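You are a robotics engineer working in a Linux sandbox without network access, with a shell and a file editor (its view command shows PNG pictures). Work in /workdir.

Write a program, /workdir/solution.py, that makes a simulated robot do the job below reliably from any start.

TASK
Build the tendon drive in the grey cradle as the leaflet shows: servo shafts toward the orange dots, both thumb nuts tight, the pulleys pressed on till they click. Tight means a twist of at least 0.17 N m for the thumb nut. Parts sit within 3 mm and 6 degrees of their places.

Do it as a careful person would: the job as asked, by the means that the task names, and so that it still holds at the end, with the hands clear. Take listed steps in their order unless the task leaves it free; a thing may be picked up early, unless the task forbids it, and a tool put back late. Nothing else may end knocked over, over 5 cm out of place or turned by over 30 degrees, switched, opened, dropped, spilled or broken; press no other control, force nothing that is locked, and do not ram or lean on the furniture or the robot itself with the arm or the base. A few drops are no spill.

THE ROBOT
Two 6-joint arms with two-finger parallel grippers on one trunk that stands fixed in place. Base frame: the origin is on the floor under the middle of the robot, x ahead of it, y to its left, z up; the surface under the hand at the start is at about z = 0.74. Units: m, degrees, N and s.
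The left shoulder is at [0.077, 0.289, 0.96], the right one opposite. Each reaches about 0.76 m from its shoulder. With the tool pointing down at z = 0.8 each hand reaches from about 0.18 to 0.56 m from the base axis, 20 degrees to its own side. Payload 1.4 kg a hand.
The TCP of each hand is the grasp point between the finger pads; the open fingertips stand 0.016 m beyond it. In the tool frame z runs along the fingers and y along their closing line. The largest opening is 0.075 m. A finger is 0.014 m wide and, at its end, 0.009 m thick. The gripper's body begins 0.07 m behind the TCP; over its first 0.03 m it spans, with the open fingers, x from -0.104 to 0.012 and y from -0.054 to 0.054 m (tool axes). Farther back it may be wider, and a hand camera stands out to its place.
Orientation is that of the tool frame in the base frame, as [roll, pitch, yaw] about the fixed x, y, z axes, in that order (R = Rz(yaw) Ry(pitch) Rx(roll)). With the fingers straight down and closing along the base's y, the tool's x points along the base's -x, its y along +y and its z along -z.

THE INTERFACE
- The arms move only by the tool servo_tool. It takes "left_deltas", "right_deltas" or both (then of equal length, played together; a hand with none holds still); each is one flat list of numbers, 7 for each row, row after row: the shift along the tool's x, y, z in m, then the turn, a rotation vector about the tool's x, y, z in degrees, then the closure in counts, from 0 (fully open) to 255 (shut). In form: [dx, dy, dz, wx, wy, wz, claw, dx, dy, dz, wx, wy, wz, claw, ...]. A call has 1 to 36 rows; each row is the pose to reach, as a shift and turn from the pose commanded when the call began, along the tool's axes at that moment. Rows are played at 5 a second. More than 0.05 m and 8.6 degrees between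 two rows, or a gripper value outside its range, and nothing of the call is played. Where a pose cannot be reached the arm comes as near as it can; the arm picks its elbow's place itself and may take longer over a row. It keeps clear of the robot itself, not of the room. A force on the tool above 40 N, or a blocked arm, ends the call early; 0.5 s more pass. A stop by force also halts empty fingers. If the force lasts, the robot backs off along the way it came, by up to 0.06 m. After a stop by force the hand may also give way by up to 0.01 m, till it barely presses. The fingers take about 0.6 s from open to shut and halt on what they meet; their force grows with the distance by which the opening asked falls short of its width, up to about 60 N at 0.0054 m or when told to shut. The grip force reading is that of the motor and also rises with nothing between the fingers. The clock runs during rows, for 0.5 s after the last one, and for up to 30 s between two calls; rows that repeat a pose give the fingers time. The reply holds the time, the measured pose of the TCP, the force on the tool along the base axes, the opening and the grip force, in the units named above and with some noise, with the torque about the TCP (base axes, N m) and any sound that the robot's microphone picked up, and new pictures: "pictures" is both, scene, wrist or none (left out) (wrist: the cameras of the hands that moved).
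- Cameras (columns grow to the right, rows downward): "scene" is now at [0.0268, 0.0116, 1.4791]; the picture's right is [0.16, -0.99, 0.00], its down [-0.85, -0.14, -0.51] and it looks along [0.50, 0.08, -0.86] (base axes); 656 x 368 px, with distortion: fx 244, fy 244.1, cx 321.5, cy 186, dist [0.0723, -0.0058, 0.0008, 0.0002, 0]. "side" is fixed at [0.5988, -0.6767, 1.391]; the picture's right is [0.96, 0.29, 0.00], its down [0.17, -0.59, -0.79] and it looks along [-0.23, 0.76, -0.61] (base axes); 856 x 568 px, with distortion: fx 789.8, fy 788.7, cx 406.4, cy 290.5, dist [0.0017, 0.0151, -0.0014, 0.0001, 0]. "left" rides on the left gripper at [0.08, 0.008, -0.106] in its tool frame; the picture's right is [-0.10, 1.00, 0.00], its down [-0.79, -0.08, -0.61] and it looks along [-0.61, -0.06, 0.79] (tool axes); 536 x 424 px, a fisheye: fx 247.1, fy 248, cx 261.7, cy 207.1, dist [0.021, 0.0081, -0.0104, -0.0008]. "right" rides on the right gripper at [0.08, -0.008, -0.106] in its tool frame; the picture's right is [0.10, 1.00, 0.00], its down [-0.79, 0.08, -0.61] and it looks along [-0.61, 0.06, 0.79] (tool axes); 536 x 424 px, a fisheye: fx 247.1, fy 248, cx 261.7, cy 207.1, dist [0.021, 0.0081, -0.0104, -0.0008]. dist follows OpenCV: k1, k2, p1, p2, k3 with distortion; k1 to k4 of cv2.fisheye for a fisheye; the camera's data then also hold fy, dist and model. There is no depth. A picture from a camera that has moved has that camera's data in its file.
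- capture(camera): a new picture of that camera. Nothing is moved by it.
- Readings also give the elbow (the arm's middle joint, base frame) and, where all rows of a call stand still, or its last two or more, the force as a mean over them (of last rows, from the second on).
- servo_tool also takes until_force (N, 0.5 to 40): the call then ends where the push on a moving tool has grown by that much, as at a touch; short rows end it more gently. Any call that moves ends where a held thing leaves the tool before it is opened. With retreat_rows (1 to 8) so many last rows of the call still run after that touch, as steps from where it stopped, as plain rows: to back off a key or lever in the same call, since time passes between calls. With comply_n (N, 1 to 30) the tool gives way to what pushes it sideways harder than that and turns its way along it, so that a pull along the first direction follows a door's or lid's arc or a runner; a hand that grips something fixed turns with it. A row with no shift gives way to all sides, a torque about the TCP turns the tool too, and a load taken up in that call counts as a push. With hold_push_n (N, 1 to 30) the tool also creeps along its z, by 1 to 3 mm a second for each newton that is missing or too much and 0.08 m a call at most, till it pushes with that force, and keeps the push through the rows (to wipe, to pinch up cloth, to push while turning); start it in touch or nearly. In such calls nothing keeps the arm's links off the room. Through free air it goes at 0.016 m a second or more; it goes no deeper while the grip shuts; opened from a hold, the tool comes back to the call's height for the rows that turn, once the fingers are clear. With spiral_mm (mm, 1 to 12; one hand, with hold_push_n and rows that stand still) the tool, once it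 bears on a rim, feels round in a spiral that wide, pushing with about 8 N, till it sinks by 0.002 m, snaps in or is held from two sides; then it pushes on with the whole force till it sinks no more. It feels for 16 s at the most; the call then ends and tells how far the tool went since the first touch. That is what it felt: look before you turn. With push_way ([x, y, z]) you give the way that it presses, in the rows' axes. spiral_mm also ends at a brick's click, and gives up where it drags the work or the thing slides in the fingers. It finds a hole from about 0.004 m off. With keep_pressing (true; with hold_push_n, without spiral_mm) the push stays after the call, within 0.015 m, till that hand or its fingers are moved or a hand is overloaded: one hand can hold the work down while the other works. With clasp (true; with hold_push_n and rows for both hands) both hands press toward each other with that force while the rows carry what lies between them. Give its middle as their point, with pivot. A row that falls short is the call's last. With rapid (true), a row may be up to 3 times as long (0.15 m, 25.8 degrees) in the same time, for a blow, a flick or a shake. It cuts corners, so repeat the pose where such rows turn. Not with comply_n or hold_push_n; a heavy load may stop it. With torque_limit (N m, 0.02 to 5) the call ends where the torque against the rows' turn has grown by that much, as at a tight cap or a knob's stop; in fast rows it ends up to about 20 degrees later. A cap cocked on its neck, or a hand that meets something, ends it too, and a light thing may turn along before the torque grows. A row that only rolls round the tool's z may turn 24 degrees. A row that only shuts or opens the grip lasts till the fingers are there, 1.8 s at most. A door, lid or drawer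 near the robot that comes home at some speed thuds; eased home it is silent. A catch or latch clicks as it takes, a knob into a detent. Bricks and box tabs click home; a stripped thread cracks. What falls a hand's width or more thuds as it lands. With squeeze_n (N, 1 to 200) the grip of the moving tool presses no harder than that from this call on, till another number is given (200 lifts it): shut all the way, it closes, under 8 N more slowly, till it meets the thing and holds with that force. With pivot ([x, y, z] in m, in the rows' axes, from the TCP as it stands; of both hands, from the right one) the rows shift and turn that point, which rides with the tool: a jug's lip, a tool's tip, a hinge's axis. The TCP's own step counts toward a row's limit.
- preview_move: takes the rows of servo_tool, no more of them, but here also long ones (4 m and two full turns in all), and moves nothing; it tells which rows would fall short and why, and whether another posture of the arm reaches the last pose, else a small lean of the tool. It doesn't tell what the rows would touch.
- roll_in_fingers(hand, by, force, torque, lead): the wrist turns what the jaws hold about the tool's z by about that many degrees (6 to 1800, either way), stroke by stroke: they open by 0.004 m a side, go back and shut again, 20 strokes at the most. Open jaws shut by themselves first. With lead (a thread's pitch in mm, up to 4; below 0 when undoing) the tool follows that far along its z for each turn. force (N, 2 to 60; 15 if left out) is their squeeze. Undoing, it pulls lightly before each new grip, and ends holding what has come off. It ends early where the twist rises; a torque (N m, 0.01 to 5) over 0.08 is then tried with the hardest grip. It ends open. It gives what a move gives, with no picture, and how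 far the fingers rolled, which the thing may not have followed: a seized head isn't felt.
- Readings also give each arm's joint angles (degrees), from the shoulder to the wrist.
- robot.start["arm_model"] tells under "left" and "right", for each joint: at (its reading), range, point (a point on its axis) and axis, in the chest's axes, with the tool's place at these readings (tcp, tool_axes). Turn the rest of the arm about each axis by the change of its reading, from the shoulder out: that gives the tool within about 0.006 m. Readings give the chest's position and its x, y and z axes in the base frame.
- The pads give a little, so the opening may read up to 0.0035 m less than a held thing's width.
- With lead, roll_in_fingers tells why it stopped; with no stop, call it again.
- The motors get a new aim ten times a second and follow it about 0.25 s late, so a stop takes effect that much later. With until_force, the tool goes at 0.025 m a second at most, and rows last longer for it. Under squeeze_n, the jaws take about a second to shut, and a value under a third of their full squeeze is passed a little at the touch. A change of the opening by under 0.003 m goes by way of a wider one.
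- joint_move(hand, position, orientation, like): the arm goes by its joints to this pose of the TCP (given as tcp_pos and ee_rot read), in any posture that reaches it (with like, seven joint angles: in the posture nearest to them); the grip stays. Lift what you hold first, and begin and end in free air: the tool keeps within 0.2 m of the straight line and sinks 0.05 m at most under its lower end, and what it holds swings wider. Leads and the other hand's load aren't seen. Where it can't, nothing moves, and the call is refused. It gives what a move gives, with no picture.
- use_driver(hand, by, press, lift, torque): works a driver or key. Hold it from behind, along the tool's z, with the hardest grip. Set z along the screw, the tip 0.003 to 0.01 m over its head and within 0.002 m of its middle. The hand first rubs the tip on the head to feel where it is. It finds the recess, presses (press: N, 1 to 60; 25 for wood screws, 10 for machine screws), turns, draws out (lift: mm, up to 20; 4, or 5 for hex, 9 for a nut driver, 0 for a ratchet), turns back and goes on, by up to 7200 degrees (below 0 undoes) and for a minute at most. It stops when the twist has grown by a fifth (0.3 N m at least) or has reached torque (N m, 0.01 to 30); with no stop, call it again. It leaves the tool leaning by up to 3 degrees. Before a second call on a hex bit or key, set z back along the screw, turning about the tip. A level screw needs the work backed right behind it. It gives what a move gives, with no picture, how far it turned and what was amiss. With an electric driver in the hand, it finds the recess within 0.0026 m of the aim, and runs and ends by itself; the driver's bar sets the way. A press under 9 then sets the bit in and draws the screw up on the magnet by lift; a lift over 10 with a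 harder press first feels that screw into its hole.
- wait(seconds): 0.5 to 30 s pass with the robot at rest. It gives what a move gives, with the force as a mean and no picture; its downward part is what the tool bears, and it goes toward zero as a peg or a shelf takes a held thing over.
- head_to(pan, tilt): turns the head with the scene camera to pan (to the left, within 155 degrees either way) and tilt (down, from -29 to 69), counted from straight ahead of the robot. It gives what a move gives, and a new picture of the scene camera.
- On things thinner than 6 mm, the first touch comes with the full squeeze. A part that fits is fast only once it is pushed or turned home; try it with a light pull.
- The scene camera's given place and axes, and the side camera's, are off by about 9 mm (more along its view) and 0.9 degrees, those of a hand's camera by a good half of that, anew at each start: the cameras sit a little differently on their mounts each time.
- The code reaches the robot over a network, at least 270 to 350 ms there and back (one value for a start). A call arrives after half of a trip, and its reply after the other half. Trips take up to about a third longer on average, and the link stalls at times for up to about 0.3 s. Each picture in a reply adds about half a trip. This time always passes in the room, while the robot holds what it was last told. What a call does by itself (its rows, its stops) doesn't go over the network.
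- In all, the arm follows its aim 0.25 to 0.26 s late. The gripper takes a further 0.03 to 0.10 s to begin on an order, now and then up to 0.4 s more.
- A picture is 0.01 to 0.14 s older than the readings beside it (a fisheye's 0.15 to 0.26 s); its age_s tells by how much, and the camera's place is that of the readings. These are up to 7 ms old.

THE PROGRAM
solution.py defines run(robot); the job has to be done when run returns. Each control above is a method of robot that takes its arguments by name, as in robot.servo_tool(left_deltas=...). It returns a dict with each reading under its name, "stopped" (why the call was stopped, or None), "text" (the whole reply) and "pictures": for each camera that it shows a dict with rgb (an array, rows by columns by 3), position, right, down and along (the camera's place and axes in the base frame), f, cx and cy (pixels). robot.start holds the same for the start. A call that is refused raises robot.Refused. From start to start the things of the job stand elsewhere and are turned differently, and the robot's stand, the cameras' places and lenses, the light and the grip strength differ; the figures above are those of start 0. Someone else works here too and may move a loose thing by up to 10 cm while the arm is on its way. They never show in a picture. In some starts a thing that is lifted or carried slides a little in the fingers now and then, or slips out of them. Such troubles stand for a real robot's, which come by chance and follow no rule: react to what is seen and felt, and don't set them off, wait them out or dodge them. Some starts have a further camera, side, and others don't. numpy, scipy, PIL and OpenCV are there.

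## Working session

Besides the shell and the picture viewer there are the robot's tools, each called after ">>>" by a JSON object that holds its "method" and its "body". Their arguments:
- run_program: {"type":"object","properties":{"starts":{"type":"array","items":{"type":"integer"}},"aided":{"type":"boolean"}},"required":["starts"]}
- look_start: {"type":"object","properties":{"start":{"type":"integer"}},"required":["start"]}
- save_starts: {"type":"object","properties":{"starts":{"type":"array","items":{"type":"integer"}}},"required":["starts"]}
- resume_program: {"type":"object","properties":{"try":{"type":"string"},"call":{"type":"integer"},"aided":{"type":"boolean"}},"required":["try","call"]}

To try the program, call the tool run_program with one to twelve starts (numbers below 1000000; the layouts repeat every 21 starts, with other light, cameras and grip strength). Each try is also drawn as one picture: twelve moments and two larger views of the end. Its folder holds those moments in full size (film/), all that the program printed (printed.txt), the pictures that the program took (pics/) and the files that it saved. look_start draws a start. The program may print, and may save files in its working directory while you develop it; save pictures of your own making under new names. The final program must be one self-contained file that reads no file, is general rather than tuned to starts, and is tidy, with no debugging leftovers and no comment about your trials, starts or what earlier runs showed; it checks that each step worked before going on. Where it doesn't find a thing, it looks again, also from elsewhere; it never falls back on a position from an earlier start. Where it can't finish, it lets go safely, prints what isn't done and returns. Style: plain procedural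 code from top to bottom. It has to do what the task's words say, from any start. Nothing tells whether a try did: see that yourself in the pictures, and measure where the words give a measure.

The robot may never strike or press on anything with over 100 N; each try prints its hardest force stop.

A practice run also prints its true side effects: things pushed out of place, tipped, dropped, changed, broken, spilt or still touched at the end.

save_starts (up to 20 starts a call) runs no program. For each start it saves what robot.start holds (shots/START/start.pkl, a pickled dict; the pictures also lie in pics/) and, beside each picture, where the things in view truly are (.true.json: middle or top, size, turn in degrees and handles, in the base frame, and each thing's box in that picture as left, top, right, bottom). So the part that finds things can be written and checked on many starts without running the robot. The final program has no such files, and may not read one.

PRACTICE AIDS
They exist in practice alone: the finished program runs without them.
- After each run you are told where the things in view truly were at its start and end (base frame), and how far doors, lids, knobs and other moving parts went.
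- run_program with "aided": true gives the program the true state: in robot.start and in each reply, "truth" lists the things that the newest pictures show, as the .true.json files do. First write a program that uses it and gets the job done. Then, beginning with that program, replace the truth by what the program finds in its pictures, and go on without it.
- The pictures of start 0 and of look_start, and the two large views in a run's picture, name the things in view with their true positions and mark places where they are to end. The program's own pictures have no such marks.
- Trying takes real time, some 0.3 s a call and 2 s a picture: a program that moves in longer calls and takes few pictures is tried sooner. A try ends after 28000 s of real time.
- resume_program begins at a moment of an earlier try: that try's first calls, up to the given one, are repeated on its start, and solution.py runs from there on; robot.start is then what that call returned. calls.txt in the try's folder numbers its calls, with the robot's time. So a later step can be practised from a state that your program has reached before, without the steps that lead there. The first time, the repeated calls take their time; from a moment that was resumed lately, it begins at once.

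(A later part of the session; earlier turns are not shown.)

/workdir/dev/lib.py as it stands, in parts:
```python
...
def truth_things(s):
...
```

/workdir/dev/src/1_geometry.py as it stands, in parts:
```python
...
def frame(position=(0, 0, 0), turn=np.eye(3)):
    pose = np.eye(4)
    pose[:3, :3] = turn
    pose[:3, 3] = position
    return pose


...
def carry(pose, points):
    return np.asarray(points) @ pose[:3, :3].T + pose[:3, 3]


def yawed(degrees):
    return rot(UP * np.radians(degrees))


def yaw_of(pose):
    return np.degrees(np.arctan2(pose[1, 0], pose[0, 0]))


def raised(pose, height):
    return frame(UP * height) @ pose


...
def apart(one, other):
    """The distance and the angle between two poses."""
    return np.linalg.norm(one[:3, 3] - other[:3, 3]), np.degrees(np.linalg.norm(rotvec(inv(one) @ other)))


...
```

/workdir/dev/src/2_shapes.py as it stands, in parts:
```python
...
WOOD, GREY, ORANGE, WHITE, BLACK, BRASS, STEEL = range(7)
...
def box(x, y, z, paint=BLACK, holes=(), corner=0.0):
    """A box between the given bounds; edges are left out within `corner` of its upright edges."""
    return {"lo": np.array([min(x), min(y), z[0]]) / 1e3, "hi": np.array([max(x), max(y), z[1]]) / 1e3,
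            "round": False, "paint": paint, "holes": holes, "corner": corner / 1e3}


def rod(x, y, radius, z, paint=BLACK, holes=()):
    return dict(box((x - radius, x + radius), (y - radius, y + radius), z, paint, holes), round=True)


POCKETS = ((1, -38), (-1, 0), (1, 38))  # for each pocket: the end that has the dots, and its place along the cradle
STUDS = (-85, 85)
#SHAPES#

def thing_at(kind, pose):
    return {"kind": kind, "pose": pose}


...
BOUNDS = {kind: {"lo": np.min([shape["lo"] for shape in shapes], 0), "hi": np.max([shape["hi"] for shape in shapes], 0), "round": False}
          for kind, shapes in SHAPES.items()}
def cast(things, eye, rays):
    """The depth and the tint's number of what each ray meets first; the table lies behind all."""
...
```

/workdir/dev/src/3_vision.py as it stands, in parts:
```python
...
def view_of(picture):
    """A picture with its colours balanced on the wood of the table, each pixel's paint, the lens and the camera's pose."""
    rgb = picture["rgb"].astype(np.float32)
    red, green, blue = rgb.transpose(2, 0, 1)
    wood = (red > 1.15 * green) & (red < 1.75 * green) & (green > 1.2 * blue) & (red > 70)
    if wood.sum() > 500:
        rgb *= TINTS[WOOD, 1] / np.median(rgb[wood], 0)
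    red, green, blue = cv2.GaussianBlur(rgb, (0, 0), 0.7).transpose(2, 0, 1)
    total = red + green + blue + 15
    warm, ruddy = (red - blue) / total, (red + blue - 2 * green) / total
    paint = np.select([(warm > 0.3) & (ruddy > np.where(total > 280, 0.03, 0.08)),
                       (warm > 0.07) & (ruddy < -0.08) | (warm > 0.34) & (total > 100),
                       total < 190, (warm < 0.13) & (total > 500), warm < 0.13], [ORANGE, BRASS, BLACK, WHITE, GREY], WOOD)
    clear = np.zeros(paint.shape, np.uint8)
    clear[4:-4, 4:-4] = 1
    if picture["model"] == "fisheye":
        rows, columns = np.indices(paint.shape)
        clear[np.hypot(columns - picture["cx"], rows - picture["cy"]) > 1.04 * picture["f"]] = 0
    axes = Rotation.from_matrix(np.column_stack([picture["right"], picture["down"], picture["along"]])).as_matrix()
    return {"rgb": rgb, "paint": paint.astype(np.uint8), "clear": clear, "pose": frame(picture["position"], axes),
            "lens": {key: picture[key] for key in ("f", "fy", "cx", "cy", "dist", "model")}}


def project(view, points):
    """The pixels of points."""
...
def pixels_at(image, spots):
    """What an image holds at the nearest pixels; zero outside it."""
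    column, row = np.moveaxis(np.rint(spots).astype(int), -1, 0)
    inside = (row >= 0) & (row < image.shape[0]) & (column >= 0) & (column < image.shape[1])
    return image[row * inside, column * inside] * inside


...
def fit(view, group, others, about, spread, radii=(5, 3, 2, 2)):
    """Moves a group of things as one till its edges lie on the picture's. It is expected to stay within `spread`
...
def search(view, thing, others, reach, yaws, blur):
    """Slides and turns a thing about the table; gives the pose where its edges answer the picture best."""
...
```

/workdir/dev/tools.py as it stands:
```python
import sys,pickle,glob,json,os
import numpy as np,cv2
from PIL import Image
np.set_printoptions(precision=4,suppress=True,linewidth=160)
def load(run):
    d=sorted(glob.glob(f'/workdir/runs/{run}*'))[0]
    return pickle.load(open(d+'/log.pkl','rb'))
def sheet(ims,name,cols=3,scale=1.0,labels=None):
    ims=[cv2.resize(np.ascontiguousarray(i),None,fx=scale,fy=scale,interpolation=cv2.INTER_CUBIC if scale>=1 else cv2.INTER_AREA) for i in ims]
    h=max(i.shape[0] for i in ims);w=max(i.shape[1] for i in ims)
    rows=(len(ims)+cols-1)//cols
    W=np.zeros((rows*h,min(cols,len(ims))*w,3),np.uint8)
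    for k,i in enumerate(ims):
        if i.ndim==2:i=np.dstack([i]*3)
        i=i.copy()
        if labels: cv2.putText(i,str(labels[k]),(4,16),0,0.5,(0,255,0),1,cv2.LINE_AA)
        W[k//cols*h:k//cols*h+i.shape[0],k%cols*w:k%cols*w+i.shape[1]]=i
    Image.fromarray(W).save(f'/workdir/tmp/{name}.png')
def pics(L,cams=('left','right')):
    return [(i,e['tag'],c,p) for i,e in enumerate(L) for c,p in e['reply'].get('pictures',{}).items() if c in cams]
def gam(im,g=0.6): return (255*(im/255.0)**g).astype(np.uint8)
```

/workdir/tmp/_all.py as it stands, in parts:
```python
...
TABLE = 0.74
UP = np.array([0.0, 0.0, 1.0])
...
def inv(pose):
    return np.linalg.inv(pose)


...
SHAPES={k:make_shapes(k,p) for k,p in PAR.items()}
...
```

View /workdir/tmp/a.png

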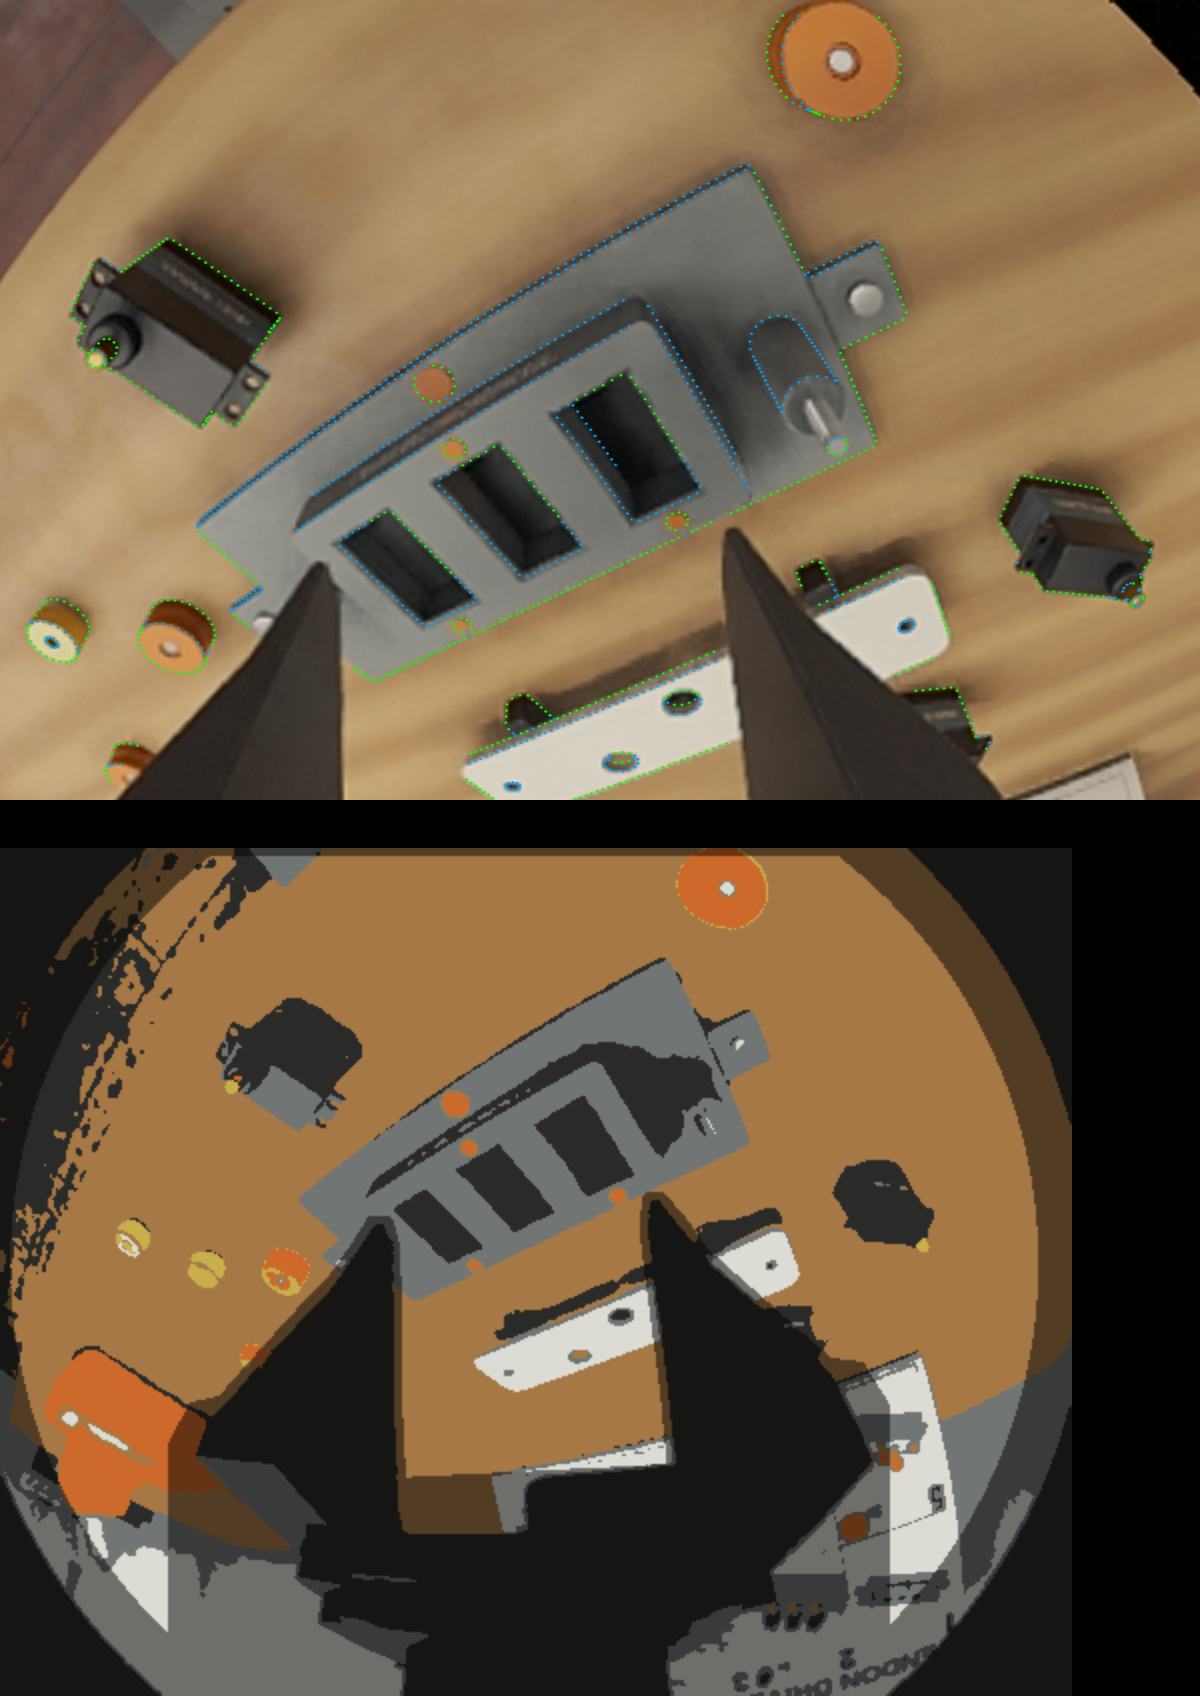

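```bash
cd /workdir; python3 - <<'EOF'
s=open('dev/src/2_shapes.py').read()
s=s.replace('#SHAPES#\n','''SHAPES = {
    "cradle": [box((-45.7, 45.7), (-99.6, 99.6), (1.1, 6.1), GREY),
               box((-30.9, 30.9), (-59.7, 59.7), (6.1, 23.8), GREY, [box((-20.8, 20.8), (y - 10.7, y + 10.7), (6, 40)) for _, y in POCKETS], 3),
               *[box((-20.8, 20.8), (y - 10.7, y + 10.7), (6, 6.5)) for _, y in POCKETS],
               *[box((-11.7, 11.7), (99.6 * end, 121.8 * end), (0.8, 4.2), GREY) for end in (-1, 1)],
               *[rod(0, y, 7.7, (6.1, 42), GREY) for y in STUDS], *[rod(0, y, 2.2, (42, 59.3), STEEL) for y in STUDS],
               *[rod(38.4 * end, y, 5.6, (6.1, 6.4), ORANGE) for end, y in POCKETS],
               *[rod(26.3 * end, y, 3.05, (23.8, 24.1), ORANGE) for end, y in POCKETS]],
    "servo": [box((-19.5, 19.5), (-9.7, 9.7), (1.2, 37.2)), box((-27, 27), (-9.1, 9.1), (27.8, 29.7)),
              rod(10, 0, 5.8, (37.2, 43)), rod(10, 0, 2.4, (43, 49.4), BRASS)],
    "plate": [box((-23.4, 23.4), (-98.3, 98.3), (0.5, 5), WHITE,
                  [rod(10 * end, y, 7, (-1, 9)) for end, y in POCKETS] + [rod(0, y, 2.95, (-1, 9)) for y in STUDS], 7)],
    "rest": [box((-29.7, 29.7), (57.6 * end, 66.5 * end), (1.1, 14.2)) for end in (-1, 1)],
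    "nut": [rod(0, 0, 12.3, (0.8, 13.2), BRASS, [rod(0, 0, 2.9, (-1, 20))])],
    "pulley": [rod(0, 0, 14.05, (1.4, 14.05), ORANGE)],
}
REST_HEIGHT = 0.0145

''')
open('dev/src/2_shapes.py','w').write(s)
s=open('dev/src/3_vision.py').read()
s=s.replace('''(ruddy > np.where(total > 280, 0.03, 0.08)),
                       (warm > 0.07) & (ruddy < -0.08) | (warm > 0.34) & (total > 100),''','''(ruddy > np.interp(total, (230, 370), (0.09, 0.0))),
                       (warm > 0.07) & (ruddy < -0.08) | (warm > 0.34) & (total > 100) & (total < 300),''')
s+='''
# ---------------------------------------------------------------- finding things

STEP = 0.004
GRID = np.stack(np.meshgrid(np.arange(0.16, 0.92, STEP), np.arange(-0.6, 0.64, STEP), [TABLE], indexing="ij"), -1)[:, :, 0]
LOOKS = {  # paints, half the footprint along x and y, the height at which it is taken, the height of the foot, headings to try
    "cradle": ((GREY, BLACK), (0.045, 0.1), 0.012, 0.0, 12), "plate": ((WHITE,), (0.023, 0.098), 0.019, REST_HEIGHT, 18),
    "servo": ((BLACK, GREY), (0.022, 0.014), 0.022, 0.0, 6), "nut": ((BRASS,), (0.012, 0.012), 0.009, 0.0, 1),
    "pulley": ((ORANGE,), (0.013, 0.013), 0.009, 0.0, 1)}
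ON_TABLE = (25, 25, 0.05, 0.01, 0.01, 15)
ON_TABLE_NEARBY = (15, 15, 1.5, 0.3, 0.3, 10)


def covered(view, things, points):
    """Whether one of the things lies in the line of sight to each point."""
    rays = points.reshape(-1, 3) - view["pose"][:3, 3]
    return (cast(things, view["pose"][:3, 3], rays)[0] < 9).reshape(points.shape[:-1])


def likely_places(view, kind, known, count):
    """Poses on the table where a patch of the kind's paint and size lies on bare wood."""
    paints, half, height, foot, headings = LOOKS[kind]
    points = GRID + UP * height
    spots = project(view, points)
    clear = (pixels_at(view["clear"], spots) > 0) & ~covered(view, known, points)
    paint = pixels_at(view["paint"], spots)
    own, foreign = (np.isin(paint, paints) & clear).astype(np.float32), ((paint != WOOD) & clear).astype(np.float32)
    radius = int((np.hypot(*half) + 0.04) / STEP)
    window = np.moveaxis(np.mgrid[-radius:radius + 1, -radius:radius + 1], 0, -1) * STEP
    yaws, answers = np.arange(headings) * 180 / headings, []
    for yaw in yaws:
        beyond = (np.abs(window @ yawed(yaw)[:2, :2]) - half).max(-1)
        inside, around = (beyond < 0).astype(np.float32), ((beyond > 0.01) & (beyond < 0.03)).astype(np.float32)
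        seen = cv2.filter2D(clear.astype(np.float32), -1, around) + 0.1 * around.sum()
        answers.append(cv2.filter2D(own, -1, inside / inside.sum()) - 1.2 * cv2.filter2D(foreign, -1, around) / seen)
    answer, poses = np.max(answers, 0), []
    while len(poses) < count and answer.max() > 0.15:
        cell = np.unravel_index(answer.argmax(), answer.shape)
        poses.append(frame(GRID[cell] + UP * foot, yawed(yaws[np.argmax([each[cell] for each in answers])])))
        answer[np.linalg.norm(GRID - GRID[cell], axis=-1) < 1.3 * max(half)] = 0
    return poses


def faces_forward(view, thing):
    """Tells a thing from its half turn by the shaft, the holes or the dots; above zero if it lies as given."""
    marks, mix = {"servo": ([[10, 0, z] for z in (46, 48, 49.4)], (0.5, 0.5, -1)),
                  "plate": ([[10 * end, y, 4.5] for end, y in POCKETS], (0, 0, -1)),
                  "cradle": ([[38.4 * end, y, 6] for end, y in POCKETS] + [[26.3 * end, y, 24] for end, y in POCKETS], (1, 0, -1))}[thing["kind"]]
    spots = project(view, carry(thing["pose"], np.array([marks, np.multiply(marks, [-1, -1, 1])]) / 1e3))
    level = cv2.remap(view["rgb"], spots.astype(np.float32), None, cv2.INTER_LINEAR) @ mix
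    return ((level[0] - level[1]) * pixels_at(view["clear"], spots).min(0)).mean()


def locate(view, thing, others, reach, turn, spread=ON_TABLE):
    """Looks for a thing within reach and turn of its pose. Gives it as found, with the share of its edges that were met."""
    size = np.linalg.norm(BOUNDS[thing["kind"]]["hi"][:2])
    pixel = np.linalg.norm(thing["pose"][:3, 3] - view["pose"][:3, 3]) / view["lens"]["f"]
    blur = 1.0 if pixel > 0.002 else 2.0 if size < 0.05 else 3.0
    steps = 0 if thing["kind"] in ("nut", "pulley") else int(np.ceil(turn / min(12, np.degrees(3 * blur * pixel / size))))
    others = [other for other in others if other is not thing]
    found = dict(thing, pose=search(view, thing, others, reach, np.linspace(-turn, turn, 2 * steps + 1) * (steps > 0), blur))
    move, share = fit(view, [found], others, found["pose"], spread, (3 * blur, 2 * blur, 2, 2))
    return dict(found, pose=move @ found["pose"], share=share)


def find(view, kind, known, count, spread=ON_TABLE):
    """The things of a kind that a picture shows besides the known ones, the clearest first."""
    found = []
    for pose in likely_places(view, kind, known, count + 2):
        thing = locate(view, thing_at(kind, pose), known, 0.016, 90 if kind == "servo" else 10, spread)
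        if kind not in ("nut", "pulley"):
            if faces_forward(view, thing) < 0:
                thing["pose"] = thing["pose"] @ frame(turn=yawed(180))
            thing = locate(view, thing, known, 0.0, 0, spread)
        found.append(thing)
    kept = []
    for thing in sorted(found, key=lambda thing: -thing["share"]):
        if thing["share"] > 0.3 and all(apart(thing["pose"], other["pose"])[0] > 0.018 for other in kept):
            kept.append(thing)
    return kept[:count]

'''
open('dev/src/3_vision.py','w').write(s)
EOF
cat > tmp/t17.py <<'EOF'
import sys;sys.path.insert(0,'/workdir/dev')
from lib import *
items=[(s,pics(load(f'005_start{s}' if s else '005_start0'),('scene',))[1][3]) for s in (0,6,10,13,17,19)]+[(s,pickle.load(open(f'shots/{s}/start.pkl','rb'))['pictures']['scene']) for s in range(21)]
for s,p in items:
    t0=time.time();v=view_of(p);T=truth_things(s);known=[];out=[]
    for kind,n in (('cradle',1),('plate',1),('servo',3),('pulley',3),('nut',2)):
        F=find(v,kind,known,n+1 if n>1 else 1)
        if kind=='cradle' and F:
            shift=T[0]['pose']@inv(F[0]['pose']);v['pose']=shift@v['pose'];F[0]['pose']=T[0]['pose'];out.append('%.0f'%(1e3*apart(shift@T[0]['pose'],T[0]['pose'])[0])+'/%.0f'%yaw_of(shift))
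        out.append(kind[:2]+':')
        for f in F:
            t=min([t for t in T if t['kind']==kind],key=lambda t:apart(t['pose'],f['pose'])[0]);d,a=apart(t['pose'],f['pose'])
            out.append('%.2f/%.0f'%(f['share'],d*1e3)+('/%.0f'%a if n==1 or kind=='servo' else '')+('!' if d>0.025 else ''))
        known+=F[:n]
        if kind=='plate' and F: known.append(thing_at('rest',raised(F[0]['pose'],-REST_HEIGHT)))
    print(s,' '.join(out),'%.1fs'%(time.time()-t0))
EOF
python3 tmp/t17.py
```

```text
0 11/-0 cr: 0.84/0/0 pl: 0.97/2/0 se: 0.81/2/3 0.74/1/3 0.72/1/3 0.45/552/6! pu: 1.00/2 1.00/1 0.91/1 0.51/371! nu: 1.00/1 0.97/0 4.2s
6 10/0 cr: 0.80/0/0 pl: 0.97/6/0 se: 0.85/6/4 0.77/4/1 0.76/11/180 0.35/109/171! pu: 0.91/6 0.76/5 0.73/7 0.51/428! nu: 1.00/9 0.95/5 3.1s
10 5/-1 cr: 0.90/0/0 pl: 0.97/2/0 se: 0.91/2/2 0.91/2/1 0.79/1/0 0.36/142/108! pu: 1.00/3 0.90/2 0.73/2 0.45/272! nu: 1.00/2 0.98/2 3.4s
13 10/-1 cr: 0.90/0/0 pl: 0.97/1/0 se: 0.83/1/3 0.79/2/0 0.74/2/0 0.43/634/90! pu: 1.00/2 0.90/1 0.82/2 0.46/355! nu: 0.98/2 3.8s
17 4/1 cr: 0.85/0/0 pl: 0.97/2/0 se: 0.87/5/0 0.84/8/179 0.80/4/0 0.32/187/58! pu: 1.00/5 1.00/4 1.00/3 0.50/223! nu: 1.00/2 1.00/4 3.2s
19 9/0 cr: 0.75/0/0 pl: 0.96/2/0 se: 0.79/0/2 0.79/1/4 0.65/1/1 0.36/211/33! pu: 1.00/2 0.96/1 0.72/4 0.48/398! nu: 1.00/2 0.91/1 2.8s
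0 12/-0 cr: 0.85/0/0 pl: 0.43/130/178! se: 0.82/2/2 0.78/1/1 0.70/1/2 0.52/80/5! pu: 1.00/1 0.91/0 0.68/1 0.48/370! nu: 0.97/0 0.97/1 4.2s
1 9/0 cr: 0.73/0/0 pl: 0.43/67/180! se: 0.98/4/1 0.52/137/47! 0.45/114/152! 0.42/276/166! pu: 1.00/9 0.40/327! 0.38/373! nu: 1.00/4 1.00/5 4.1s
2 17/1 cr: 0.89/0/0 pl: 0.96/3/0 se: 0.90/2/1 0.82/1/3 0.77/2/1 0.43/192/94! pu: 1.00/1 0.48/391! 0.47/216! 0.43/354! nu: 0.99/4 0.97/1 4.6s
3 21/1 cr: 0.89/0/0 pl: 0.96/2/0 se: 0.92/1/1 0.87/1/1 0.51/74/50! 0.47/142/138! pu: 1.00/3 0.37/380! nu: 0.94/2 0.93/2 3.6s
4 7/-0 cr: 0.81/0/0 pl: 0.97/1/0 se: 0.85/2/0 0.74/1/2 0.45/136/113! 0.43/70/50! pu: 1.00/1 1.00/1 1.00/3 0.43/312! nu: 0.97/1 3.1s
5 8/1 cr: 0.83/0/0 pl: 0.59/39/180! se: 0.68/1/1 0.46/97/168! 0.45/408/64! 0.44/260/7! pu: 0.70/4 0.59/255! 0.46/370! 0.33/241! nu: 1.00/0 0.95/0 2.9s
6 9/0 cr: 0.77/0/0 pl: 0.97/6/0 se: 0.74/11/178 0.70/4/0 0.45/8/15 0.42/125/143! pu: 0.91/6 0.67/7 0.62/2 0.53/425! nu: 1.00/8 0.95/5 3.5s
7 17/-1 cr: 0.67/0/0 pl: 0.40/284/65! se: 0.79/2/2 0.48/195/103! 0.37/231/93! 0.35/317/67! pu: 0.91/1 0.55/327! 0.45/262! 0.32/345! nu: 1.00/2 1.00/5 3.1s
8 10/2 cr: 0.80/0/0 pl: 1.00/4/1 se: 0.83/6/1 0.46/91/82! 0.38/65/6! 0.33/112/132! pu: 0.99/5 0.92/5 0.90/4 0.48/388! nu: 1.00/3 0.89/8 2.8s
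9 7/1 cr: 0.72/0/0 pl: 0.87/1/0 se: 0.83/1/1 0.51/256/62! 0.50/47/161! 0.39/285/115! pu: 0.89/2 0.82/4 0.34/319! nu: 4.0s
10 7/-1 cr: 0.90/0/0 pl: 0.96/3/0 se: 0.88/2/1 0.88/2/2 0.56/209/27! 0.36/181/58! pu: 1.00/3 0.81/3 0.73/1 0.42/272! nu: 1.00/2 0.98/2 4.4s
11 3/1 cr: 0.65/0/0 pl: 0.34/526/143! se: 0.78/1/4 0.55/1/3 0.54/99/160! 0.48/107/148! pu: 0.77/3 0.45/252! 0.42/347! 0.36/266! nu: 1.00/1 0.94/1 4.0s
12 8/0 cr: 0.84/0/0 pl: 0.97/4/0 se: 0.82/2/2 0.80/1/2 0.78/3/2 0.41/177/55! pu: 1.00/5 0.91/4 0.74/1 0.59/305! nu: 4.3s
13 9/-1 cr: 0.76/0/0 pl: 0.42/237/174! se: 0.77/2/0 0.46/301/18! 0.43/95/172! 0.39/328/28! pu: 1.00/1 1.00/2 0.89/2 0.45/289! nu: 1.00/1 0.98/2 5.0s
14 26/-0 cr: 0.82/0/0 pl: 0.99/3/0 se: 0.87/2/2 0.47/63/100! 0.42/3/168 0.41/148/175! pu: 1.00/5 1.00/1 1.00/0 0.57/327! nu: 1.00/2 0.98/1 4.2s
15 9/1 cr: 0.77/0/0 pl: 0.41/26/0! se: 0.72/5/4 0.52/9/5 0.48/38/72! 0.46/371/22! pu: 0.95/3 0.88/7 0.80/5 0.48/270! nu: 0.96/5 0.90/5 3.5s
16 13/-0 cr: 0.73/0/0 pl: 0.37/78/0! se: 0.51/47/1! 0.49/265/173! 0.48/156/145! 0.42/298/82! pu: 0.98/1 0.82/2 0.70/3 0.39/268! nu: 0.97/2 0.95/1 4.2s
17 2/1 cr: 0.84/0/0 pl: 0.98/3/0 se: 0.85/8/179 0.50/53/39! 0.47/870/87! 0.41/413/55! pu: 1.00/4 0.90/4 0.46/342! nu: 1.00/2 0.98/3 4.5s
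18 4/-0 cr: 0.86/0/0 pl: 0.45/218/0! se: 0.75/4/0 0.63/2/179 0.49/55/117! 0.39/151/30! pu: 1.00/3 0.91/2 0.90/2 0.41/403! nu: 1.00/1 1.00/1 3.0s
19 8/1 cr: 0.69/0/0 pl: 0.31/445/32! se: 0.76/0/2 0.74/1/2 0.66/1/2 0.49/324/112! pu: 0.94/2 0.87/1 0.69/4 0.38/266! nu: 0.90/1 0.75/190! 2.7s
20 3/-0 cr: 0.84/0/0 pl: 0.98/4/0 se: 0.77/1/1 0.69/3/3 0.41/29/75! 0.38/173/146! pu: 1.00/1 0.76/2 0.70/2 0.44/450! nu: 0.97/5 0.97/4 3.3s
```

```bash
cd /workdir; ls dev dev/src tmp | head -100; cat dev/src/1_geometry.py dev/src/2_shapes.py
```

```text
dev:
base.py
bundle.py
bundle2.py
e1.py
e2.py
e3.py
exp_lib.py
lib.py
models.py
shapes_param.py
src
tools.py
vis.py
vtools.py

dev/src:
1_geometry.py
2_shapes.py
3_vision.py

tmp:
_all.py
a.png
b.png
cols.npy
cradles.pkl
crop.png
fing.pkl
kin0.py
leaf.png
ortho.png
poses.pkl
scene0.png
scene18.png
scene9.png
side0.png
side12.png
side18.png
side6.png
t1.py
t10.py
t11.py
t12.py
t13.py
t14.py
t15.py
t16.py
t17.py
t2.py
t3.py
t4.py
t5.py
t6.py
t7.py
t8.py
t9.py
"""Builds the tendon drive in its cradle: three servos, the clamp plate, two thumb nuts, three pulleys.

The head camera finds the parts. The hand cameras measure them by fitting their shapes to the edges in the
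picture, and the same fits of the cradle tell how far the arms' joints lie from their readings.
Lengths are in m and angles in degrees; shapes are given in mm.
"""
import itertools

import cv2
import numpy as np
from scipy.optimize import least_squares
from scipy.ndimage import distance_transform_edt
from scipy.spatial import ConvexHull
from scipy.spatial.transform import Rotation

TABLE = 0.74
UP = np.array([0.0, 0.0, 1.0])
SIDE = {"left": 1.0, "right": -1.0}


# ---------------------------------------------------------------- poses and the arms' geometry

def rot(vector):
    return cv2.Rodrigues(np.asarray(vector, float))[0]


def rotvec(pose):
    return Rotation.from_matrix(pose[..., :3, :3]).as_rotvec()


def frame(position=(0, 0, 0), turn=np.eye(3)):
    pose = np.eye(4)
    pose[:3, :3] = turn
    pose[:3, 3] = position
    return pose


def inv(pose):
    return np.linalg.inv(pose)


def carry(pose, points):
    return np.asarray(points) @ pose[:3, :3].T + pose[:3, 3]


def yawed(degrees):
    return rot(UP * np.radians(degrees))


def yaw_of(pose):
    return np.degrees(np.arctan2(pose[1, 0], pose[0, 0]))


def raised(pose, height):
    return frame(UP * height) @ pose


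def spun(pose, point, degrees):
    """The pose turned about the upright line through a point."""
    return frame(point, yawed(degrees)) @ frame(-np.asarray(point)) @ pose


def apart(one, other):
    """The distance and the angle between two poses."""
    return np.linalg.norm(one[:3, 3] - other[:3, 3]), np.degrees(np.linalg.norm(rotvec(inv(one) @ other)))


def between(one, other, share):
    return frame(one[:3, 3] + share * (other - one)[:3, 3], one[:3, :3] @ rot(share * rotvec(inv(one) @ other)))


def tool_turn(heading, tilt, roll=0.0):
    """Fingers down, the camera behind them as seen along heading, the tips leaning ahead by tilt."""
    return yawed(heading) @ rot([np.radians(roll), 0, 0]) @ rot([0, -np.radians(tilt), 0]) @ np.diag([-1.0, 1.0, -1.0])


def shoulder_of(hand):
    return np.array([0.06, 0.3 * SIDE[hand], 0.96])


UPPER_ARM, FOREARM, ELBOW_STRAIGHT = 0.264, 0.25224, 13.76
LOW = np.array([-100.0, -85.0, ELBOW_STRAIGHT + 7, -85.0, 12.0, -115.0])
HIGH = np.array([100.0, 115.0, 165.0, 85.5, 168.0, 115.0])


def joints_for(hand, pose):
    """The six joint angles for a tool pose, or for a stack of them; out of reach, the elbow comes out straight."""
    side, x, z = SIDE[hand], pose[..., :3, 0], pose[..., :3, 2]
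    wrist = pose[..., :3, 3] - 0.044 * x - 0.1663 * z - shoulder_of(hand)
    swing = np.arctan2(wrist[..., 1], wrist[..., 0])
    out = np.stack([np.cos(swing), np.sin(swing), 0 * swing], -1)
    across = np.cross(UP, out)
    ahead = np.cross(z, across)
    ahead /= np.linalg.norm(ahead, axis=-1, keepdims=True) + 1e-12
    bend = wrist - 0.074 * np.cross(across, ahead)
    far, high = (bend * out).sum(-1) - 0.02, bend[..., 2]
    elbow = np.arccos(np.clip((far ** 2 + high ** 2 - UPPER_ARM ** 2 - FOREARM ** 2) / (2 * UPPER_ARM * FOREARM), -1, 1))
    shoulder = np.arctan2(far, high) - np.arctan2(FOREARM * np.sin(elbow), UPPER_ARM + FOREARM * np.cos(elbow))
    elbow = elbow + np.radians(ELBOW_STRAIGHT)
    pitch = np.arctan2(-ahead[..., 2], (ahead * out).sum(-1)) - shoulder - elbow + np.pi
    lean = np.pi / 2 + side * np.arcsin(np.clip((z * across).sum(-1), -1, 1))
    roll = side * np.arctan2((np.cross(ahead, x) * z).sum(-1), -(ahead * x).sum(-1))
    return np.degrees(np.stack([-side * swing, shoulder, elbow, pitch, lean, roll], -1))


def pose_at(hand, joints):
    side = SIDE[hand]
    swing, shoulder, elbow, pitch, lean, roll = np.radians(joints)
    out = np.array([np.cos(swing), -side * np.sin(swing), 0.0])
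    across = np.array([-out[1], out[0], 0.0])
    fore, level = shoulder + elbow - np.radians(ELBOW_STRAIGHT), shoulder + elbow + pitch - np.pi
    bend = 0.02 * out + UPPER_ARM * (np.sin(shoulder) * out + np.cos(shoulder) * UP) + FOREARM * (np.sin(fore) * out + np.cos(fore) * UP)
    ahead, down = np.cos(level) * out - np.sin(level) * UP, -np.sin(level) * out - np.cos(level) * UP
    z = np.sin(lean) * down - side * np.cos(lean) * across
    x = side * np.sin(roll) * np.cross(z, ahead) - np.cos(roll) * ahead
    return frame(shoulder_of(hand) + bend + 0.074 * down + 0.044 * x + 0.1663 * z, np.column_stack([x, np.cross(z, x), z]))


# ---------------------------------------------------------------- the things' shapes

WOOD, GREY, ORANGE, WHITE, BLACK, BRASS, STEEL = range(7)
TINTS = np.array([[[165, 120, 70], [165, 120, 70]], [[50, 53, 53], [113, 118, 116]], [[95, 35, 8], [205, 105, 42]],
                  [[120, 115, 100], [220, 220, 212]], [[28, 26, 23], [42, 42, 41]], [[110, 65, 12], [200, 175, 75]],
                  [[130, 130, 128], [190, 190, 188]]], float)  # for each paint: upright faces, level faces


def box(x, y, z, paint=BLACK, holes=(), corner=0.0):
    """A box between the given bounds; edges are left out within `corner` of its upright edges."""
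    return {"lo": np.array([min(x), min(y), z[0]]) / 1e3, "hi": np.array([max(x), max(y), z[1]]) / 1e3,
            "round": False, "paint": paint, "holes": holes, "corner": corner / 1e3}


def rod(x, y, radius, z, paint=BLACK, holes=()):
    return dict(box((x - radius, x + radius), (y - radius, y + radius), z, paint, holes), round=True)


POCKETS = ((1, -38), (-1, 0), (1, 38))  # for each pocket: the end that has the dots, and its place along the cradle
STUDS = (-85, 85)
SHAPES = {
    "cradle": [box((-45.7, 45.7), (-99.6, 99.6), (1.1, 6.1), GREY),
               box((-30.9, 30.9), (-59.7, 59.7), (6.1, 23.8), GREY, [box((-20.8, 20.8), (y - 10.7, y + 10.7), (6, 40)) for _, y in POCKETS], 3),
               *[box((-20.8, 20.8), (y - 10.7, y + 10.7), (6, 6.5)) for _, y in POCKETS],
               *[box((-11.7, 11.7), (99.6 * end, 121.8 * end), (0.8, 4.2), GREY) for end in (-1, 1)],
               *[rod(0, y, 7.7, (6.1, 42), GREY) for y in STUDS], *[rod(0, y, 2.2, (42, 59.3), STEEL) for y in STUDS],
               *[rod(38.4 * end, y, 5.6, (6.1, 6.4), ORANGE) for end, y in POCKETS],
               *[rod(26.3 * end, y, 3.05, (23.8, 24.1), ORANGE) for end, y in POCKETS]],
    "servo": [box((-19.5, 19.5), (-9.7, 9.7), (1.2, 37.2)), box((-27, 27), (-9.1, 9.1), (27.8, 29.7)),
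              rod(10, 0, 5.8, (37.2, 43)), rod(10, 0, 2.4, (43, 49.4), BRASS)],
    "plate": [box((-23.4, 23.4), (-98.3, 98.3), (0.5, 5), WHITE,
                  [rod(10 * end, y, 7, (-1, 9)) for end, y in POCKETS] + [rod(0, y, 2.95, (-1, 9)) for y in STUDS], 7)],
    "rest": [box((-29.7, 29.7), (57.6 * end, 66.5 * end), (1.1, 14.2)) for end in (-1, 1)],
    "nut": [rod(0, 0, 12.3, (0.8, 13.2), BRASS, [rod(0, 0, 2.9, (-1, 20))])],
    "pulley": [rod(0, 0, 14.05, (1.4, 14.05), ORANGE)],
}
REST_HEIGHT = 0.0145


def thing_at(kind, pose):
    return {"kind": kind, "pose": pose}


def span(shape, eye, rays):
    """Where the rays enter and leave a shape, and the axes of the faces that they cross there."""
    a, b = (shape["lo"] - eye) / rays, (shape["hi"] - eye) / rays
    near, far = np.minimum(a, b), np.maximum(a, b)
    if shape["round"]:
        off = eye[:2] - (shape["lo"][:2] + shape["hi"][:2]) / 2
        flat, toward = (rays[:, :2] ** 2).sum(1), rays[:, :2] @ off
        square = toward ** 2 - flat * (off @ off - (shape["hi"][0] - shape["lo"][0]) ** 2 / 4)
        root = np.sqrt(np.maximum(square, 0))
        near[:, :2] = ((-toward - root) / flat)[:, None]
        far[:, :2] = np.where(square > 0, (root - toward) / flat, -1.0)[:, None]
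    return near.max(1), far.min(1), near.argmax(1), far.argmin(1)


BOUNDS = {kind: {"lo": np.min([shape["lo"] for shape in shapes], 0), "hi": np.max([shape["hi"] for shape in shapes], 0), "round": False}
          for kind, shapes in SHAPES.items()}


def cast(things, eye, rays):
    """The depth and the tint's number of what each ray meets first; the table lies behind all."""
    depth, tint = np.full(len(rays), 9.0), np.full(len(rays), 2 * WOOD)
    for thing in things:
        pose = thing["pose"]
        origin, ways = (eye - pose[:3, 3]) @ pose[:3, :3], rays @ pose[:3, :3] + 1e-12
        enter, leave, _, _ = span(BOUNDS[thing["kind"]], origin, ways)
        some = np.flatnonzero((enter < leave) & (leave > 0))
        for shape in SHAPES[thing["kind"]] if len(some) else ():
            enter, leave, axis, _ = span(shape, origin, ways[some])
            for hole in shape["holes"]:
                begin, end, _, wall = span(hole, origin, ways[some])
                through = (begin <= enter) & (enter < end)
                enter, axis = np.where(through, end, enter), np.where(through, wall, axis)
            hit = (enter < leave) & (enter > 0) & (enter < depth[some])
            depth[some[hit]], tint[some[hit]] = enter[hit], 2 * shape["paint"] + (axis[hit] == np.abs(pose[2, :3]).argmax())
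    return depth, tint


def outline(shapes, eye, step):
    """Points on the shapes' edges and on their outlines as seen from eye, with the edges' directions."""
    points, ways, lines = [], [], []
    for solid in shapes:
        for shape in (solid, *solid["holes"]):
            lo, hi = shape["lo"], shape["hi"]
            levels = max(lo[2], solid["lo"][2]), min(hi[2], solid["hi"][2])
            if shape["round"]:
                middle, radius = (lo + hi) / 2, (hi[0] - lo[0]) / 2
                angles = np.linspace(0, 2 * np.pi, max(10, int(2 * np.pi * radius / step)), endpoint=False)
                for z in levels if levels[1] - levels[0] > 0.0006 else levels[1:]:
                    points.append(np.column_stack([middle[0] + radius * np.cos(angles), middle[1] + radius * np.sin(angles), 0 * angles + z]))
                    ways.append(np.column_stack([-np.sin(angles), np.cos(angles), 0 * angles]))
                off = eye[:2] - middle[:2]
                spread = np.arccos(min(1.0, radius / (np.linalg.norm(off) + 1e-9)))
                posts = [middle[:2] + radius * np.array([np.cos(a), np.sin(a)]) for a in np.arctan2(off[1], off[0]) + np.array([-spread, spread])]
            else:
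                posts = [(lo[0], lo[1]), (hi[0], lo[1]), (hi[0], hi[1]), (lo[0], hi[1])]
                lines += [((*posts[k - 1], z), (*posts[k], z), shape["corner"] + 0.0005) for z in levels for k in range(4)]
            if shape is solid and shape["corner"] < 0.001:
                lines += [((*post, levels[0]), (*post, levels[1]), 0.0003) for post in posts]
    for begin, end, margin in lines:
        way = np.subtract(end, begin)
        length = np.linalg.norm(way)
        count = int((length - 2 * margin) / step)
        if count > 0:
            points.append(begin + (margin + (np.arange(count)[:, None] + 0.5) / count * (length - 2 * margin)) * way / length)
            ways.append(np.tile(way / length, (count, 1)))
    return np.vstack(points), np.vstack(ways)
```

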